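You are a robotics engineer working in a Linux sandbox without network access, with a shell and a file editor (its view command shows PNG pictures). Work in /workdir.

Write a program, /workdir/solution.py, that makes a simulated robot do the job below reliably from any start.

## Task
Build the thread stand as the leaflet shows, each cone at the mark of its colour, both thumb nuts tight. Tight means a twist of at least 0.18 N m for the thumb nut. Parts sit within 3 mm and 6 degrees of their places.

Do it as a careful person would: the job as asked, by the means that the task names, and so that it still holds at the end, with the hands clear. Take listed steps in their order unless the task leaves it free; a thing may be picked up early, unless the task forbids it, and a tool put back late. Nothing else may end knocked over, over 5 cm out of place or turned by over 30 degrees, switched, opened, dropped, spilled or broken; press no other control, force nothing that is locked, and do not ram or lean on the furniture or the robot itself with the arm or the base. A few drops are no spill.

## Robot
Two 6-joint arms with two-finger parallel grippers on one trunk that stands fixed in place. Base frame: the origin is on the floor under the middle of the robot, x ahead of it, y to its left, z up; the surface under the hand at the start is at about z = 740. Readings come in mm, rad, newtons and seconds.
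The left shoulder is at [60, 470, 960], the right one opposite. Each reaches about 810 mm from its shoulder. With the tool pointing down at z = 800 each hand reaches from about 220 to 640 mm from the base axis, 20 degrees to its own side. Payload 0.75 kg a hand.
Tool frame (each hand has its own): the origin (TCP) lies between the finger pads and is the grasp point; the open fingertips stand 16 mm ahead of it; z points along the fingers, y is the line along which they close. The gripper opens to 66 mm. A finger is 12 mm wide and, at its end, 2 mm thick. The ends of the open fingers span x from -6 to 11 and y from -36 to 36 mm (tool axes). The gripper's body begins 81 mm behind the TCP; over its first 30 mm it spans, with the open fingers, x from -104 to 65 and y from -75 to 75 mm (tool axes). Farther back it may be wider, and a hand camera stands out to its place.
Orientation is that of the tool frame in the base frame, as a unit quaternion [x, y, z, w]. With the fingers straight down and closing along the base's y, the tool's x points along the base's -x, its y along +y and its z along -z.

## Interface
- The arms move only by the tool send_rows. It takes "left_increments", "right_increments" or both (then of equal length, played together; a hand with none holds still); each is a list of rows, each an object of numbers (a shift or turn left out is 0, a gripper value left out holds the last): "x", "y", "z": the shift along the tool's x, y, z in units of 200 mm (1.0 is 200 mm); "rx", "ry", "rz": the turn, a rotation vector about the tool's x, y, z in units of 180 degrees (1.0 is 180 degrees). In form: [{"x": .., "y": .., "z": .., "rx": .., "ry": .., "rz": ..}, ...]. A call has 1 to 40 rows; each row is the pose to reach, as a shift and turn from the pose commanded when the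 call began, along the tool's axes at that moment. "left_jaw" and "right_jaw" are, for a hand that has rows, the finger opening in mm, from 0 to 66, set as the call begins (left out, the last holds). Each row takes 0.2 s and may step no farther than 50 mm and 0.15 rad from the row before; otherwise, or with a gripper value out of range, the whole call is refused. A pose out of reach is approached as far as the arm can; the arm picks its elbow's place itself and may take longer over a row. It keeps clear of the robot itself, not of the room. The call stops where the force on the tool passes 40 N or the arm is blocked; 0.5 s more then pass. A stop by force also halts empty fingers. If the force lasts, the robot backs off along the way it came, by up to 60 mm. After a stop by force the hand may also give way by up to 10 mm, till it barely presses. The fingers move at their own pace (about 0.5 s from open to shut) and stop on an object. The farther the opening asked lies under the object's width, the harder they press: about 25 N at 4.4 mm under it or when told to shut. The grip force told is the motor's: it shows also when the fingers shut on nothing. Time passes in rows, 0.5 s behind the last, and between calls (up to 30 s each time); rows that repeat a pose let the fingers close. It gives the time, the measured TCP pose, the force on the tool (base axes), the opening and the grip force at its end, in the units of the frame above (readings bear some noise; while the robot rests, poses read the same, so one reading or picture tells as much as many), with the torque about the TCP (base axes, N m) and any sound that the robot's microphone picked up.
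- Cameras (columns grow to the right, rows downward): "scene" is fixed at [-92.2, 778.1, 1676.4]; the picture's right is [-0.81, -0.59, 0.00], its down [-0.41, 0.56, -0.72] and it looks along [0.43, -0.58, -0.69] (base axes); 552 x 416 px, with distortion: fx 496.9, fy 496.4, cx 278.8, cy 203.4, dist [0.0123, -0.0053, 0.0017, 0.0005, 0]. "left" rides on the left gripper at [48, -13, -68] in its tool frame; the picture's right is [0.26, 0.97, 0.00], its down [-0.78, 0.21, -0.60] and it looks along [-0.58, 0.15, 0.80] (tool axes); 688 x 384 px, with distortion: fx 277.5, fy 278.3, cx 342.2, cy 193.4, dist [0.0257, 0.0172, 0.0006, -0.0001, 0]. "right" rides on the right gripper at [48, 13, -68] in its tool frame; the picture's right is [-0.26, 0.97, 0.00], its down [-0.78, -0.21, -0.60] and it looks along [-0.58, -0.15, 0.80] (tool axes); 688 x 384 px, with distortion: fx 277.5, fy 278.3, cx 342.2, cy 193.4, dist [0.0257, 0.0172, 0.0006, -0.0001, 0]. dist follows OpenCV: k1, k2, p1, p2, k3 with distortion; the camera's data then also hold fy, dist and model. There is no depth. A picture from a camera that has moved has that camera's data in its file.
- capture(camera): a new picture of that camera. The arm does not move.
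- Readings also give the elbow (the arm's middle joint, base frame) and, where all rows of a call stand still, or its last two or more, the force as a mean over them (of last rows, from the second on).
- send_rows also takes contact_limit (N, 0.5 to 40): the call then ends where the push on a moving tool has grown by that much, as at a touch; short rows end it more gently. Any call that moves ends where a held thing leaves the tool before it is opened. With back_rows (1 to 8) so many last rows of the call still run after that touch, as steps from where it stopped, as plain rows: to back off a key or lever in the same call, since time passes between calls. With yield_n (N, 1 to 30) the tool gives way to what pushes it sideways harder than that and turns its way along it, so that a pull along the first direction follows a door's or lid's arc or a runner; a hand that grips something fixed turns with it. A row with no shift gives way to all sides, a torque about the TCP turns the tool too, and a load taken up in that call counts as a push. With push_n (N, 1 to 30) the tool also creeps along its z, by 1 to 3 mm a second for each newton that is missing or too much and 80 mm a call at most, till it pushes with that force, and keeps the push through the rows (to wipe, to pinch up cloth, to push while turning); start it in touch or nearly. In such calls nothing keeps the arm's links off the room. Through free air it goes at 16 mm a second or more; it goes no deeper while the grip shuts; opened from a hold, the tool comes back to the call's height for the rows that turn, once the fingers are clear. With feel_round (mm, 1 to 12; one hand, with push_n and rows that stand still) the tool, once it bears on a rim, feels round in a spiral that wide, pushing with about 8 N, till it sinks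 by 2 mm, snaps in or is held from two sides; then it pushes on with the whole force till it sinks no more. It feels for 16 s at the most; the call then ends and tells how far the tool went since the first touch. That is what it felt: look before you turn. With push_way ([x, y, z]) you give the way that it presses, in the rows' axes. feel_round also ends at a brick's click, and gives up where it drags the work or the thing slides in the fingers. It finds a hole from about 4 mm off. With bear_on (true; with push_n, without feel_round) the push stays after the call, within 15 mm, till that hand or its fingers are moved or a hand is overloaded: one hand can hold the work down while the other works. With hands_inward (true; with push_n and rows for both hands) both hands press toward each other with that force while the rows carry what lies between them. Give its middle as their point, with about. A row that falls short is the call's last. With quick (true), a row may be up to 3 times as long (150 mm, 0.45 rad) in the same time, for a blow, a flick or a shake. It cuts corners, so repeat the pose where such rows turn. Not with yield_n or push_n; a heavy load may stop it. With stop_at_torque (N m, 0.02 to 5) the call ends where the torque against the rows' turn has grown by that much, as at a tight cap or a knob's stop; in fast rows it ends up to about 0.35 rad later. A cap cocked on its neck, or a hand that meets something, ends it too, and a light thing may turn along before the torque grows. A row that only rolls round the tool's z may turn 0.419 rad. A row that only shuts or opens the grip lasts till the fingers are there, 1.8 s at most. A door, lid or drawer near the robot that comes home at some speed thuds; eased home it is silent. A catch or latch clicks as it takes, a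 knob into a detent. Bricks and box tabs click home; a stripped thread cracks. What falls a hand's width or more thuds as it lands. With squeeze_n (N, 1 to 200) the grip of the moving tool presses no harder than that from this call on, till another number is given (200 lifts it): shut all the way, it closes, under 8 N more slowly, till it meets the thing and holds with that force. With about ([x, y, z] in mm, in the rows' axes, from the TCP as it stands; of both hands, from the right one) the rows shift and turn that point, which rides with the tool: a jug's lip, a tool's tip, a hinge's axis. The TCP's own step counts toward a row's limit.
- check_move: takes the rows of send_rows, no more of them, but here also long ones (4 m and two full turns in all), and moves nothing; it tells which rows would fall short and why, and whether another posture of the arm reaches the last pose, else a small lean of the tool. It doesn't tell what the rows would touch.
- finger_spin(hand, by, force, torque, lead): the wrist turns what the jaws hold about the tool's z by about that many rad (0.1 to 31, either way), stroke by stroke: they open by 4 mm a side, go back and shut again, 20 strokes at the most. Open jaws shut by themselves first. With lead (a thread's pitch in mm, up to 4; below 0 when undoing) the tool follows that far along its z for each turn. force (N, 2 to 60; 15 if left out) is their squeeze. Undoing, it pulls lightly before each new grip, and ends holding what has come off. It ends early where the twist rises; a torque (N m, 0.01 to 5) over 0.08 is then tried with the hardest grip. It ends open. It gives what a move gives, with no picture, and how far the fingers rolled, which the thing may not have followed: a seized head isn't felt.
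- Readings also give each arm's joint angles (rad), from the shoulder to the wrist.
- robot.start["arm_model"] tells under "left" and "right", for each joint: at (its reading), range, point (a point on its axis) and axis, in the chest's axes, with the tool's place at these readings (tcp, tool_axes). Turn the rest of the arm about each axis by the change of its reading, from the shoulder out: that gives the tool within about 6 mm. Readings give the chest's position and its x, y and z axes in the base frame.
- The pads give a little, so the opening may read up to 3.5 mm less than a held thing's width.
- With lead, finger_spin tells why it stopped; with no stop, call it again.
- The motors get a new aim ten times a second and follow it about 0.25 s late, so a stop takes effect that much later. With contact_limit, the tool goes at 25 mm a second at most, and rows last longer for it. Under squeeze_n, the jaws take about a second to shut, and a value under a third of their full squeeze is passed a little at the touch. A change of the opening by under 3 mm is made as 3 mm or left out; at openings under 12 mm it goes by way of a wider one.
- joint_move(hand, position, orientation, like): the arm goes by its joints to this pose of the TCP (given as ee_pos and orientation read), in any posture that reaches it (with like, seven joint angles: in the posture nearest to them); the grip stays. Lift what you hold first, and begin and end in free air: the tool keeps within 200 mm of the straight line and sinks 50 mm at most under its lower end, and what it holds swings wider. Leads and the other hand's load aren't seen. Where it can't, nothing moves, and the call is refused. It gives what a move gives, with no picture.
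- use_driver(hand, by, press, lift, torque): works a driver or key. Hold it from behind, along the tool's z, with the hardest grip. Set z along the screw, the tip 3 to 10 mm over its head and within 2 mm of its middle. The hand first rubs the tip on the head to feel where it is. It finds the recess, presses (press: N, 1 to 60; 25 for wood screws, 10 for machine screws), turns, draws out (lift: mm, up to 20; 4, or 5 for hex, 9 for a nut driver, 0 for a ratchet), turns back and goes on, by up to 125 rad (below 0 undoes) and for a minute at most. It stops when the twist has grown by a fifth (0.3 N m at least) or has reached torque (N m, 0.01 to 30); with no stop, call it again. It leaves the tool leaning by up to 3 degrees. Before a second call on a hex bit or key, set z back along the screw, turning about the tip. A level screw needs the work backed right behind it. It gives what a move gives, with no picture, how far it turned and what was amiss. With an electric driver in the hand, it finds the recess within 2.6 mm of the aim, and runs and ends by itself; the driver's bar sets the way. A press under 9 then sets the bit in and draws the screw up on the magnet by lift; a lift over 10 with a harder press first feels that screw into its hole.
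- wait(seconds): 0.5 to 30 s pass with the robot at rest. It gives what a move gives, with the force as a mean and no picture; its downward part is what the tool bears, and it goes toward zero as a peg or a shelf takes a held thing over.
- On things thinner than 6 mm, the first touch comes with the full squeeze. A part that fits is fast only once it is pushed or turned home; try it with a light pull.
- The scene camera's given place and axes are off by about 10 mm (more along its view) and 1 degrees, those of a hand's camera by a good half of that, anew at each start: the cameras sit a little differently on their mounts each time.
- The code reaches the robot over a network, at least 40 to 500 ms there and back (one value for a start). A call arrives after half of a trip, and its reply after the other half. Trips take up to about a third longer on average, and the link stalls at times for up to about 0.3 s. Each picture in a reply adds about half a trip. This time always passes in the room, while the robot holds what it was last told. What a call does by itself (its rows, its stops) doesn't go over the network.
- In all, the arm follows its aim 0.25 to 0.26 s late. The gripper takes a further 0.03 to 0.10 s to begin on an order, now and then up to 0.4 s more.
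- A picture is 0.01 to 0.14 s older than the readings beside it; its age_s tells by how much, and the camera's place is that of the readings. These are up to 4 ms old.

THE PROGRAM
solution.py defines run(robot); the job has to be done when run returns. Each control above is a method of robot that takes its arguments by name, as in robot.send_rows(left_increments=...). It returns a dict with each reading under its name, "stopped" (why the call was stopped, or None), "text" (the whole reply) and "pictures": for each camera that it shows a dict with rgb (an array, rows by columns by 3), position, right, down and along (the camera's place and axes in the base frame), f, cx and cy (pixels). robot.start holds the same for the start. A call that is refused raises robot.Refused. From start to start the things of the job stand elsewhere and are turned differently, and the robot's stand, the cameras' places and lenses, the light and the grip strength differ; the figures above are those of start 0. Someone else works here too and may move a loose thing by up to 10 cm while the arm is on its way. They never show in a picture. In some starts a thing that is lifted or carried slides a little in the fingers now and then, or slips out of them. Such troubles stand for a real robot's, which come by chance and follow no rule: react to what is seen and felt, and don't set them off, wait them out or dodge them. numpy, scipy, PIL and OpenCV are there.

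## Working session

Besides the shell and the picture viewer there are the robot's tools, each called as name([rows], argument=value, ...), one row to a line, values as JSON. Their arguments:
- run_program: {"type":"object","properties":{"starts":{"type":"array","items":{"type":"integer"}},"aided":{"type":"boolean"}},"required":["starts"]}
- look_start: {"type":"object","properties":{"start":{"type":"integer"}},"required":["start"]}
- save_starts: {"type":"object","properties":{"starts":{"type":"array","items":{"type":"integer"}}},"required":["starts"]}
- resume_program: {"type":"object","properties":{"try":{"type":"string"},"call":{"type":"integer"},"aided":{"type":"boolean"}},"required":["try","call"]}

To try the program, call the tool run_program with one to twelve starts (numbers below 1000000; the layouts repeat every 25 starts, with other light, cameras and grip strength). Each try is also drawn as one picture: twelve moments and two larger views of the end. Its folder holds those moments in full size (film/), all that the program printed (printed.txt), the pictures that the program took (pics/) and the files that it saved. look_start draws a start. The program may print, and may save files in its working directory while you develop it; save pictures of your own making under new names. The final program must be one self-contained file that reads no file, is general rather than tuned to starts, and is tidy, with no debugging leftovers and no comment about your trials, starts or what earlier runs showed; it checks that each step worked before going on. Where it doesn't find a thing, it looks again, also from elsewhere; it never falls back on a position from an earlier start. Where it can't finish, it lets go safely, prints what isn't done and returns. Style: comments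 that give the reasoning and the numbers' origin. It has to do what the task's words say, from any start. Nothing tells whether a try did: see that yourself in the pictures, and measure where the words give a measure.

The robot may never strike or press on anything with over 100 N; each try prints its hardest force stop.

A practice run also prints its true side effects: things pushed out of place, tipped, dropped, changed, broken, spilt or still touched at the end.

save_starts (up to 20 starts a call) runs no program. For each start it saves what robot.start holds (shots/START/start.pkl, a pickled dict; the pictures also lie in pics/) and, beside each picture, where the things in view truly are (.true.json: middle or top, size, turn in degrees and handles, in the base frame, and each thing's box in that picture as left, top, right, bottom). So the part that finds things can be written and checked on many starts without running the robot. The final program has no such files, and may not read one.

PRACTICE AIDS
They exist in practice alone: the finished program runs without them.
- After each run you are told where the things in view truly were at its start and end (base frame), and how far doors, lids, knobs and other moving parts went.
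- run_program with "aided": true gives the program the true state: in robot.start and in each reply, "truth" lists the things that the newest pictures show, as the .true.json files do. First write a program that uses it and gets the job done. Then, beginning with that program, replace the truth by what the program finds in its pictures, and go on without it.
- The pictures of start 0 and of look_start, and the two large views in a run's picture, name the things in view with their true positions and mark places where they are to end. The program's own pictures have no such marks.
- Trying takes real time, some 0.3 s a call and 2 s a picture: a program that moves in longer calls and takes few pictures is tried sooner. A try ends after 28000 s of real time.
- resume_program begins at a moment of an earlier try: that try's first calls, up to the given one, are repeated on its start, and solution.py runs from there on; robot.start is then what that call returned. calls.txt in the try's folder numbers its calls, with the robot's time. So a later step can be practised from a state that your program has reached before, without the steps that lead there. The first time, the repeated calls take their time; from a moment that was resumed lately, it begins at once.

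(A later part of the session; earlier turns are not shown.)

run_program(starts=[1,3,5], aided=true)

```text
start 1: the program ran to its end; ended at 383 s after 260 calls; force stops 0; side effects: none; picture: runs/008_start1/film.png
truly, at the start (base frame, mm): thread stand foot middle [448.0, 104.0, 797.0], turned -91.0 degrees; square post middle [550.0, 303.0, 866.0], turned -90.0 degrees; square post middle [610.0, 303.0, 866.0], turned -90.0 degrees; cone dish middle [312.0, -195.0, 750.0], turned 51.0 degrees; cone holder middle [559.0, 103.0, 757.0], turned -8.0 degrees; binding thread cone middle [604.0, 399.0, 824.0], turned -84.0 degrees; cone dish middle [497.0, -173.0, 750.0], turned -88.0 degrees; cone holder middle [587.0, 180.0, 757.0], turned -175.0 degrees; binding thread cone middle [313.0, 411.0, 824.0], turned 136.0 degrees; cone dish middle [690.0, -244.0, 750.0], turned 95.0 degrees; cone holder middle [610.0, 98.0, 757.0], turned 67.0 degrees; binding thread cone middle [453.0, 406.0, 824.0], turned 3.0 degrees; thread guide bar middle [316.0, 116.0, 758.0], turned -78.0 degrees; thumb nut middle [549.0, -10.0, 749.0], turned -81.0 degrees; thumb nut middle [588.0, -212.0, 749.0], turned 104.0 degrees; chain divider middle [430.0, -340.0, 755.0], turned -88.0 degrees
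truly, at the end (base frame, mm): thread stand foot middle [448.0, 104.0, 797.0], turned -91.0 degrees; square post middle [550.0, 303.0, 866.0], turned -90.0 degrees; square post middle [610.0, 303.0, 866.0], turned -90.0 degrees; cone dish middle [447.0, 104.0, 766.0], turned -130.0 degrees; cone holder middle [448.0, 104.0, 794.0], turned -13.0 degrees; binding thread cone middle [604.0, 399.0, 824.0], turned -84.0 degrees; cone dish middle [447.0, -6.0, 766.0], turned -119.0 degrees; cone holder middle [447.0, -7.0, 794.0], turned 169.0 degrees; binding thread cone middle [313.0, 411.0, 824.0], turned 136.0 degrees; cone dish middle [449.0, 214.0, 766.0], turned -132.0 degrees; cone holder middle [449.0, 213.0, 794.0], turned 22.0 degrees; binding thread cone middle [453.0, 406.0, 824.0], turned 3.0 degrees; thread guide bar middle [316.0, 116.0, 758.0], turned -78.0 degrees; thumb nut middle [549.0, -10.0, 749.0], turned -81.0 degrees; thumb nut middle [588.0, -212.0, 749.0], turned 104.0 degrees; post holder middle [580.0, 303.0, 756.0], turned 0.0 degrees
calls 260 sim 383 real 584 cpu 33

start 3: the program ran to its end; ended at 47 s after 22 calls; force stops 0; side effects: none; picture: runs/008_start3/film.png
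truly, at the start (base frame, mm): thread stand foot middle [426.0, 158.0, 797.0], turned -91.0 degrees; square post middle [549.0, 356.0, 866.0], turned -86.0 degrees; square post middle [609.0, 360.0, 866.0], turned -86.0 degrees; cone dish middle [319.0, -122.0, 750.0], turned -2.0 degrees; cone holder middle [555.0, 284.0, 757.0], turned -61.0 degrees; binding thread cone middle [616.0, 466.0, 824.0], turned -58.0 degrees; cone dish middle [485.0, -137.0, 750.0], turned -88.0 degrees; cone holder middle [562.0, 200.0, 757.0], turned -84.0 degrees; binding thread cone middle [290.0, 504.0, 824.0], turned 36.0 degrees; cone dish middle [647.0, -124.0, 750.0], turned -90.0 degrees; cone holder middle [571.0, 141.0, 757.0], turned 91.0 degrees; binding thread cone middle [477.0, 460.0, 824.0], turned -1.0 degrees; thread guide bar middle [302.0, 191.0, 758.0], turned -95.0 degrees; thumb nut middle [565.0, 48.0, 749.0], turned 66.0 degrees; thumb nut middle [560.0, -40.0, 749.0], turned 76.0 degrees; chain divider middle [370.0, -290.0, 755.0], turned -85.0 degrees
truly, at the end (base frame, mm): thread stand foot middle [426.0, 158.0, 797.0], turned -91.0 degrees; square post middle [549.0, 356.0, 866.0], turned -86.0 degrees; square post middle [609.0, 360.0, 866.0], turned -86.0 degrees; cone dish middle [319.0, -122.0, 750.0], turned -2.0 degrees; cone holder middle [555.0, 284.0, 757.0], turned -61.0 degrees; binding thread cone middle [616.0, 466.0, 824.0], turned -58.0 degrees; cone dish middle [485.0, -137.0, 750.0], turned -88.0 degrees; cone holder middle [562.0, 200.0, 757.0], turned -84.0 degrees; binding thread cone middle [290.0, 504.0, 824.0], turned 36.0 degrees; cone dish middle [647.0, -124.0, 750.0], turned -90.0 degrees; cone holder middle [571.0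, 141.0, 757.0], turned 91.0 degrees; binding thread cone middle [477.0, 460.0, 824.0], turned -1.0 degrees; thread guide bar middle [302.0, 191.0, 758.0], turned -95.0 degrees; thumb nut middle [565.0, 48.0, 749.0], turned 66.0 degrees; thumb nut middle [560.0, -40.0, 749.0], turned 76.0 degrees; knurled nut middle [320.0, 665.0, 750.0], turned -90.0 degrees

  File "solution.py", line 1432, in travel
    arm.follow(self.route(arm, arm.joints(T), but))
               ~~~~~~~~~~^^^^^^^^^^^^^^^^^^^^^^^^^
  File "solution.py", line 1383, in route
    raise Trouble(f"the {arm.side} arm finds no free way")
<run_path>.Trouble: the right arm finds no free way

calls 22 sim 47 real 73 cpu 18

start 5: the program ran to its end; ended at 391 s after 245 calls; force stops 0; side effects: none; picture: runs/008_start5/film.png
truly, at the start (base frame, mm): thread stand foot middle [444.0, 115.0, 797.0], turned -87.0 degrees; square post middle [550.0, 303.0, 866.0], turned -90.0 degrees; square post middle [610.0, 303.0, 866.0], turned -90.0 degrees; cone dish middle [324.0, -191.0, 750.0], turned -91.0 degrees; cone holder middle [574.0, 250.0, 757.0], turned -87.0 degrees; binding thread cone middle [687.0, 415.0, 824.0], turned -15.0 degrees; cone dish middle [469.0, -165.0, 750.0], turned -92.0 degrees; cone holder middle [548.0, 113.0, 757.0], turned 85.0 degrees; binding thread cone middle [307.0, 387.0, 824.0], turned -83.0 degrees; cone dish middle [616.0, -199.0, 750.0], turned -77.0 degrees; cone holder middle [607.0, 134.0, 757.0], turned -69.0 degrees; binding thread cone middle [447.0, 416.0, 824.0], turned 101.0 degrees; thread guide bar middle [323.0, 116.0, 758.0], turned -91.0 degrees; thumb nut middle [552.0, 38.0, 749.0], turned -98.0 degrees; thumb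 nut middle [607.0, 35.0, 749.0], turned 29.0 degrees; toothed pulley middle [320.0, 695.0, 750.0], turned -90.0 degrees
truly, at the end (base frame, mm): thread stand foot middle [444.0, 115.0, 797.0], turned -87.0 degrees; square post middle [550.0, 303.0, 866.0], turned -90.0 degrees; square post middle [610.0, 303.0, 866.0], turned -90.0 degrees; cone dish middle [443.0, 114.0, 766.0], turned 61.0 degrees; cone holder middle [437.0, 224.0, 794.0], turned 37.0 degrees; binding thread cone middle [687.0, 415.0, 824.0], turned -15.0 degrees; cone dish middle [438.0, 224.0, 766.0], turned 8.0 degrees; cone holder middle [450.0, 4.0, 794.0], turned 59.0 degrees; binding thread cone middle [307.0, 387.0, 824.0], turned -83.0 degrees; cone dish middle [449.0, 4.0, 766.0], turned -57.0 degrees; cone holder middle [444.0, 114.0, 794.0], turned -79.0 degrees; binding thread cone middle [447.0, 416.0, 824.0], turned 101.0 degrees; thread guide bar middle [323.0, 116.0, 758.0], turned -91.0 degrees; thumb nut middle [552.0, 38.0, 749.0], turned -98.0 degrees; thumb nut middle [607.0, 35.0, 749.0], turned 29.0 degrees; post holder middle [580.0, 303.0, 756.0], turned 0.0 degrees
calls 245 sim 391 real 592 cpu 32
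```

```bash
cd /workdir && sed -n 1,110p runs/008_start1/log.txt | cut -c1-190; cat runs/008_start3/log.txt | head -18 | cut -c1-260
```

```text
  #2 t4 r travel [ 250. -400. 1040.] miss [-1.1 -2.1  2.8] cpu 0.1 dur 4.4
  #4 t8 l travel [ 300.  200. 1080.] miss [-0.6  0.4  0. ] cpu 0.1 dur 3.8
  #6 t11 l travel [ 420.  140. 1060.] miss [-0.2  0.1  0.1] cpu 0.1 dur 3.0
  #8 t15 l travel [ 440.  420. 1070.] miss [-0.7  0.6  0.4] cpu 0.1 dur 3.8
  #10 t18 l travel [ 270.  450. 1080.] miss [-1.6  1.8  1.6] cpu 0.1 dur 2.8
  #12 t21 l travel [ 250.  560. 1060.] miss [ 0.5 -0.5  1.7] cpu 0.1 dur 3.0
  #13 t26 r travel [ 400. -100. 1040.] miss [-0.8  2.6  0.2] cpu 0.1 dur 5.1
  #15 t29 r travel [ 270.  -40. 1080.] miss [-0.8 -0.7 -0.7] cpu 0.0 dur 2.8
  #17 t32 r travel [ 400. -220. 1050.] miss [-0.3  2.  -3.8] cpu 0.1 dur 3.4
  #19 t35 r travel [ 270. -260. 1060.] miss [0.3 1.  1.7] cpu 0.1 dur 2.6
  #21 t38 r travel [ 250. -400. 1040.] miss [-0.1 -0.8  2.6] cpu 0.1 dur 3.0
leaflet [646.42 122.61 740.  ] zeros [array([ 0.,  8., 11., -5., 34., 55.]), array([ -7.,  -2.,  -2.,  12., -11.,   7.])]
 foot:-7.1,0.2 cone:-6.3,0.8 cone:-5.6,1.1 cone:-5.3,-0.1 post:-5.3,-0.2 post:-5.2,-0.1 bar:-6.6,0.5 dish:-8.4,-0.5 dish:-7.8,0.1 dish:-7.8,0.9 hold:-7.2,0.2 hold:-6.5,-0.6 hold:-6.8,0.1 thu
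== checkpoint 21
#21 t38 PICK dish at [ 489. -172.  740.] by right lean 30 score 12.0
   #22 t48 r jaw (44,) -> 44.1 f0.0 F [1.6 0.1 1.5]
  #23 t53 r travel [ 481. -201.  811.] miss [-1.03 -1.48 -0.18] cpu 0.1 dur 4.3
  #24 t53 r look cpu 0.3: foot[87/14][-0.3 -0.1  0. ][-0.  0.  0.] leafl[97/6][ 5.1 -1.4  0. ][-0.   0.  -0.2]
   #25 t55 r glide z39.1 miss [-0.3   0.6   1.06] rot [ 0.15 -0.09 -0.07] F [-3.  -0.8  1.8] g44.1 lag [-3  3 17  0  0 -3] 
  #26 t55 r look cpu 0.3: foot[93/11] leafl[89/6][1.  0.3 0. ][-0.  -0.   0.1]
   #27 t57 r glide z23.2 miss [-0.04  0.57 -0.34] rot [-0.06  0.16 -0.01] F [-3.1 -1.2  0.8] g44.1 lag [-2  4 13 -8  4  5] 
   #28 t58 r jaw (0,) -> 20.5 f29.2 F [-1.5 -0.8  1.4]
   #29 t60 r glide z25.0 miss [ -5.79  -2.95 -12.26] rot [-0.78  0.9   0.49] F [ 3.8  1.6 -2.9] g20.5 lag [ -2  44   7   9 -13 -10] 
  #30 t60 r look cpu 0.2: dish*[72/22][0.1 0.3 0. ][ 0.5 -0.1  0. ]
#30 t60 PUT the right dish at [439.  -6. 754.]
  #31 t67 r travel [439.  -6. 892.] miss [ 0.88  0.28 -0.41] cpu 1.4 dur 7.0
  #32 t67 r look cpu 0.1: foot[78/18] dish*[57/22]
   #33 t69 r glide z119.9 miss [-1.55 -0.23 -2.34] rot [-0.2   0.41 -0.01] F [ 0.3 -0.2  1. ] g20.5 lag [-2  8 -2 -1  9  1] 
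  #34 t69 r look cpu 0.1: foot[92/11] dish*[56/22]
   #35 t70 r glide z117.9 miss [-0.95 -0.29 -2.26] rot [-0.08 -0.02 -0.25] F [1.4 1.2 0.6] g20.5 lag [ 1  9  6  5  0 -8] 
   #36 t71 r glide z117.9 miss [-0.29 -1.27 -2.68] rot [ 0.12  0.18 -0.15] F [-1.9 -1.8 -0.2] g20.5 lag [  1  11  18   2 -10  -8] 
   #37 t72 r glide z117.9 miss [-1.43 -0.41 -1.37] rot [-0.12  0.55  0.48] F [-1.6 -2.6 -1. ] g20.5 lag [-1 19 15 -2 -1 -4] 
   #38 t72 r glide z117.9 miss [1.08 0.77 0.33] rot [ 0.03 -0.19 -0.55] F [1.7 2.2 0. ] g20.5 lag [ 0 28 -2  3  8 -3] 
   #39 t73 r glide z117.9 miss [-1.44 -0.98 -3.57] rot [-0.04  0.32  0.43] F [ 1.2  1.8 -0.3] g20.5 lag [ 0 30  5 -2 -1 -1] 
   #40 t74 r glide z117.9 miss [ 0.18 -1.46 -0.51] rot [ 0.31  0.39 -0.05] F [-1.8 -2.  -0.5] g20.5 lag [ 0 31 15 -2 -1  9] 
   #41 t75 r glide z117.9 miss [-0.09  0.5   0.63] rot [-0.09  0.1  -0.1 ] F [1.4 2.2 0.1] g20.5 lag [ 0 32 -2 -4 14  5] 
   #42 t76 r glide z117.9 miss [ 0.14  0.93 -0.25] rot [-0.12 -0.19  0.29] F [ 2.7  3.1 -0.8] g20.5 lag [ 0 33 -2  7  9 -5] 
   #43 t78 r glide z105.9 miss [1.07 0.78 5.76] rot [ 0.03 -0.74 -0.04] F [-5.1 -4.8  9.5] g20.5 lag [ 1 -5  0  3  9 -6] 
   #44 t79 r glide z120.9 miss [-1.68 -0.6  -4.69] rot [-0.09  1.01 -0.12] F [ 0.3 -0.9 -3.2] g20.5 lag [ 2 44 10 -1  4  2] 
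   #45 t80 r glide z117.9 miss [ 0.23  0.92 -0.98] rot [ 0.19 -0.18  0.05] F [ 2.4  3.5 -0.4] g20.5 lag [ 4 36 -3 -1  9  1] 
   #46 t81 r glide z117.9 miss [-1.68 -2.22 -4.99] rot [-0.    0.64  0.08] F [ 3.6  4.6 -0.6] g20.5 lag [  3  39   5  -6 -10   9] 
   #47 t82 r glide z117.9 miss [-0.94 -1.07 -2.09] rot [ 0.05  0.46 -0.46] F [-0.3 -0.7 -1.9] g20.5 lag [ 0 42 19  4 -5  0] 
   #48 t82 r glide z117.9 miss [1.9  1.14 2.23] rot [ 0.06 -0.34 -0.18] F [-0.4 -0.3 -2.4] g20.5 lag [  1  43  11   3  13 -11] 
   #49 t83 r glide z117.9 miss [ 0.54 -0.   -0.77] rot [ 0.04 -0.17  0.47] F [ 2.6  3.7 -1.3] g20.5 lag [-3 43  0 -7  7 -2] 
   #50 t84 r glide z117.9 miss [-2.18 -1.89 -2.79] rot [-0.04  0.78 -0.29] F [ 1.   0.  -2.7] g20.5 lag [-3 45 13 -4 -1  1] 
   #51 t85 r glide z117.9 miss [2.85 1.09 2.62] rot [ 0.26 -0.56  0.25] F [ 0.1 -0.9 -1.6] g20.5 lag [-2 46 11 -2 11 -1] 
   #52 t86 r glide z117.9 miss [-2.73 -0.57 -3.35] rot [-0.47  0.34 -0.21] F [ 3.6  3.9 -1.3] g20.5 lag [-3 45  8  5 -4 -4] 
   #53 t88 r glide z105.9 miss [0.34 1.5  6.95] rot [ 0.11 -0.74  0.31] F [-5.  -4.8 10.8] g20.5 lag [ 0 -6 -1 -1 11  2] 
   #54 t89 r glide z120.9 miss [-0.85 -0.65 -4.59] rot [-0.09  0.84  0.1 ] F [-0.9 -0.5 -1.7] g20.5 lag [ 3 39 11 -1  1  5] 
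   #55 t90 r glide z117.9 miss [ 1.16  0.95 -0.86] rot [-0.02 -0.15  0.26] F [ 4.   4.2 -0.9] g20.5 lag [-4 50 -7  7 10 -7] 
   #56 t91 r glide z117.9 miss [-1.34 -2.74 -3.61] rot [ 0.25  0.69 -0.78] F [ 2.5  2.7 -1.8] g20.5 lag [-4 52 -2  2  4 -2] 
   #57 t91 r glide z117.9 miss [1.16 2.92 3.27] rot [-0.16 -0.63  0.47] F [-0.1  0.1 -2.5] g20.5 lag [-1 52 11 -6  8 -3] 
   #58 t92 r glide z117.9 miss [-1.82 -2.36 -2.18] rot [-0.03  0.53 -0.18] F [ 1.9  3.8 -2.1] g20.5 lag [ 2 48  1  2 -5  3] 
   #59 t93 r glide z117.9 miss [ 1.99 -0.06  2.82] rot [ 0.23 -0.43  0.3 ] F [ 0.4 -0.7 -1.4] g20.5 lag [-2 36 17  0  3 -2] 
   #60 t94 r glide z117.9 miss [0.59 0.96 2.75] rot [-0.23 -0.22 -0.11] F [ 1.3  1.  -0.9] g20.5 lag [-5 21  6 -1 -2  1] 
   #61 t95 r glide z117.9 miss [-0.68 -0.23  0.42] rot [0.14 0.04 0.22] F [0.3 1.2 2.1] g20.5 lag [-3 10 -5  2  8 -2] 
   #62 t96 r glide z117.9 miss [-1.12 -0.77 -4.16] rot [-0.24  0.42 -0.16] F [-1.5 -0.8 -0.2] g20.5 lag [ 2 10  6  1  9 -1] 
   #63 t97 r glide z105.9 miss [-0.69 -1.9  -3.29] rot [0.14 0.53 0.43] F [ 0.9 -0.3  1.9] g20.5 lag [-4  9 -5  6 15 -3] 
  #64 t97 r look cpu 0.1: foot[90/12] dish*[52/22]
   #65 t99 r glide z79.8 miss [-1.16 -0.98 -2.84] rot [0.02 0.15 0.21] F [0.3 0.2 0.5] g20.5 lag [-4  6  0  5  5 -5] 
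   #66 t101 r glide z57.1 miss [-1.48 -0.87 -2.9 ] rot [-0.04  0.15 -0.12] F [0.2 1.5 1.5] g20.5 lag [  0   6   0   7   5 -11] 
   #67 t102 r glide z34.4 miss [-0.56 -0.57 -0.96] rot [-0.03  0.1   0.28] F [-7.2 -7.   3.8] g20.5 lag [ 3  5 10  8 10 -7] 
   #68 t104 r glide z11.6 miss [-0.26 -0.54  3.84] rot [0.31 0.34 0.46] F [-12.5 -13.    8.5] g20.5 lag [ 5 -2 15  0 29  4] 
  #69 t104 r look cpu 0.1: foot[80/8] dish*[79/13]
   #70 t106 r jaw (44,) -> 43.5 f0.1 F [0.3 1.3 1. ]
   #71 t109 r glide z86.6 miss [-1.45 -1.69 -0.68] rot [ 0.24  0.52 -0.15] F [ 2.4  3.8 -2.1] g43.5 lag [-3 50 -5 -2 -1 -7] 
  #72 t109 r look cpu 0.1: foot[62/33][ 0.2  0.3 -0. ][ 0. -0.  0.] dish[73/21][0.  0.1 1.5][ 0.1 -0.1  0. ]
== checkpoint 72
#72 t109 PICK dish at [ 304. -195.  740.] by right lean 40 score 10.8
  #74 t118 r travel [ 338. -175.  805.] miss [3.61 1.12 1.11] cpu 0.4 dur 9.0
  #75 t118 r look cpu 0.0:
   #76 t120 r glide z36.8 miss [0.18 2.34 0.52] rot [ 0.45  0.64 -0.38] F [ 2.7  2.5 -1.6] g43.5 lag [-4 46 -4 -1  1  2] 
  #77 t120 r look cpu 0.0:
   #78 t121 r glide z22.7 miss [1.43 0.23 0.72] rot [-0.41  0.71 -0.26] F [ 2.3  2.2 -0.2] g43.5 lag [-3 26 -2 -1 -2 -3] 
   #79 t122 r glide z22.7 miss [0.36 1.05 0.85] rot [0.4  0.36 0.31] F [-3.3 -2.1  0.5] g43.5 lag [  2   2  13  -3 -10  -6] 
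   #80 t123 r glide z22.7 miss [ 0.82 -0.76 -1.2 ] rot [-0.23 -0.16 -0.04] F [-1.8 -2.5  1.4] g43.5 lag [-4  8  9  3 -7  6] 
   #81 t124 r glide z22.7 miss [-1.79 -0.62 -2.28] rot [ 0.03 -0.35 -0.16] F [4.7 2.8 1.7] g43.3 lag [-4 33  0 -6  0 -3] 
   #82 t125 r glide z22.7 miss [0.35 1.14 1.74] rot [0.15 0.04 0.09] F [-0.6 -0.3 -2.6] g43.5 lag [ 0 47 10  5 -4 -8] 
   #83 t126 r glide z22.7 miss [ 1.22 -0.87  1.5 ] rot [-0.36  0.15  0.16] F [ 1.7  2.5 -1.1] g43.5 lag [ 1 35 -3  0  5  5] 
   #84 t126 r glide z22.7 miss [-0.36  0.26 -0.36] rot [ 0.11  0.21 -0.24] F [ 1.9  1.8 -0.2] g43.5 lag [ 0 19  1 -6 -2  3] 
   #85 t128 r jaw (0,) -> 20.5 f29.0 F [-2.4 -2.4  1.6]
   #86 t129 r glide z25.0 miss [-0.9  -0.03  1.72] rot [ 0.11 -0.29  0.4 ] F [ 2.2  2.3 -2.2] g20.5 lag [-1 47 -4 -2 -3 -3] 
  #87 t129 r look cpu 0.0: dish*[69/22][-0.6 -0.5  0.5][-0.2 -0.  -0. ]
#87 t129 PUT the middle dish at [441. 104. 754.]
  #89 t141 r travel [437. 102. 891.] miss [-1.2   0.57 -4.98] cpu 1.9 dur 11.9
  #90 t141 r look cpu 0.1: foot[77/9] dish*[63/22]
   #91 t143 r glide z120.0 miss [-0.04  1.74 -2.71] rot [-0.17 -0.18  0.36] F [ 3.1  6.  -0.7] g20.5 lag [ 1 47 -6 12  9 -9] 
  #92 t143 r look cpu 0.2: foot[53/10] dish*[65/22]
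   #93 t144 r glide z118.0 miss [-0.07 -2.3  -4.69] rot [ 0.66  0.31 -0.42] F [ 2.8  7.8 -1.4] g20.5 lag [ 4 53 -2 -1 -2 11] 
   #94 t145 r glide z118.0 miss [-0.54 -0.24 -3.4 ] rot [-0.21  0.2  -0.48] F [ 0.5  3.3 -1.3] g20.5 lag [ 3 54 14 -4  4  2] 
   #95 t146 r glide z118.0 miss [ 1.03 -1.68 -1.35] rot [0.33 0.07 0.2 ] F [ 1.5  1.7 -2.6] g20.5 lag [-3 54 18  6 -9 -6] 
   #96 t147 r glide z118.0 miss [-1.75  0.43  0.58] rot [ 0.24  0.05 -0.04] F [ 0.4 -0.4 -2.6] g20.5 lag [  0  55  14 -12   2  15] 
   #97 t148 r glide z118.0 miss [-0.95  1.21  0.15] rot [-0.63  0.09 -0.33] F [ 4.3  6.5 -0.9] g20.5 lag [ 3 52  6  0  4  1] 
   #98 t149 r glide z118.0 miss [ 1.71 -1.07  4.16] rot [ 0.43 -0.06  0.39] F [-1.9 -3.1 -1.3] g20.5 lag [ -3  41   4  11   6 -11] 
   #99 t150 r glide z118.0 miss [-0.87  0.53  0.01] rot [-0.14 -0.02 -0.13] F [ 3.   5.1 -0.6] g20.5 lag [-3 39 -3  3 10 -1] 
   #100 t151 r glide z118.0 miss [-0.53 -0.   -0.2 ] rot [ 0.03 -0.1  -0.07] F [-0.1 -2.5 -1.1] g20.5 lag [ 2 30 17  2 -6 -2] 
   #101 t152 r glide z106.0 miss [ 0.79 -0.33 -0.21] rot [-0.03 -0.14  0.09] F [1.3 1.4 1.4] g20.5 lag [ 3  8  0 10  6 -9] 
  #102 t152 r look cpu 0.2: foot[75/9] dish*[60/22]
   #103 t154 r glide z82.1 miss [ 0.65 -0.66 -1.05] rot [ 0.19 -0.21  0.29] F [-0.1  1.8  1.4] g20.5 lag [-1  9  2  3  6  2] 
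   #104 t156 r glide z58.7 miss [ 0.27 -0.74 -0.6 ] rot [ 0.24 -0.06  0.18] F [0.6 0.5 1.4] g20.5 lag [ 1  9 -2  6 12 -3] 
   #105 t158 r glide z35.2 miss [ 0.06 -0.79 -1.21] rot [-0.05  0.02  0.08] F [-2.1 -3.6  1.1] g20.5 lag [ 3  7 11 11  5 -8] 
   #106 t159 r glide z11.7 miss [0.34 0.86 4.08] rot [-0.07 -0.26  0.18] F [ -9.9 -11.4   5.2] g20.5 lag [  0   3  19  11  12 -10] 
  #107 t159 r look cpu 0.1: foot[77/7] dish*[67/16]
   #108 t162 r jaw (44,) -> 43.5 f0.0 F [-0.5 -1.4  0.2]
   #109 t164 r glide z80.3 miss [-0.3   1.3   0.69] rot [-0.46 -0.16 -0.06] F [ 2.5  4.9 -2. ] g43.5 lag [ -5  53  -3  15   2 -16] 
  #110 t164 r look cpu 0.1: foot[65/20][ 0.1 -0.2  0. ][ 0. -0. -0.] dish[73/24][0.1 0.1 1.1][-0.1  0.3  0. ]
== checkpoint 110
#110 t164 PICK dish at [ 681. -245.  740.] by right lean 35 score 7.7
  #111 t172 r travel [ 648. -236.  808.] miss [ 1.79 -1.49  2.96] cpu 0.9 dur 7.4
  #112 t172 r look cpu 0.0:
  #2 t7 r travel [ 250. -400. 1040.] miss [-2.  -1.5  2.6] cpu 0.9 dur 6.9
  #4 t10 l travel [ 300.  200. 1080.] miss [-1.8  0.2  0.6] cpu 0.1 dur 2.7
  #6 t12 l travel [ 420.  140. 1060.] miss [-0.3  1.5  0.7] cpu 0.1 dur 2.8
  #8 t16 l travel [ 440.  420. 1070.] miss [-0.8  0.7  0.8] cpu 0.1 dur 3.6
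  #10 t19 l travel [ 270.  450. 1080.] miss [-1.8  1.   2. ] cpu 0.1 dur 2.6
  #12 t21 l travel [ 250.  560. 1060.] miss [-1.2 -0.8  1.1] cpu 0.1 dur 2.8
  #13 t26 r travel [ 400. -100. 1040.] miss [-0.8 -1.   0.7] cpu 0.1 dur 5.1
  #15 t29 r travel [ 270.  -40. 1080.] miss [-0.3  2.  -0.3] cpu 0.1 dur 2.6
  #17 t32 r travel [ 400. -220. 1050.] miss [ 1.9  1.  -5.7] cpu 0.1 dur 3.2
  #19 t35 r travel [ 270. -260. 1060.] miss [ 0.  -2.   3.6] cpu 0.1 dur 2.4
  #21 t38 r travel [ 250. -400. 1040.] miss [-1.7 -0.1  2.3] cpu 0.1 dur 2.8
leaflet [647.93 153.95 740.  ] zeros [array([ -6.,   7.,   0.,   7.,  -9., -39.]), array([  7.,  -9.,   1., -23., -11., -16.])]
 foot:0.6,-1.4 cone:1.5,-2.1 cone:1.2,-2.4 cone:1.2,-1.6 post:LOST post:LOST bar:0.4,-1.5 dish:-1.0,-1.9 dish:0.1,-1.9 dish:0.5,-1.3 hold:0.4,-1.9 hold:0.0,-2.1 hold:0.8,-1.8 thum:0.0,-1.6 thum:0.1,-1.9
== checkpoint 21
#21 t38 PICK dish at [ 646. -126.  740.] by right lean 30 score 13.8
   #22 t47 r jaw (44,) -> 43.9 f0.1 F [0.6 1.4 0.6]
Traceback (most recent call last):
  File "solution.py", line 1661, in run
```

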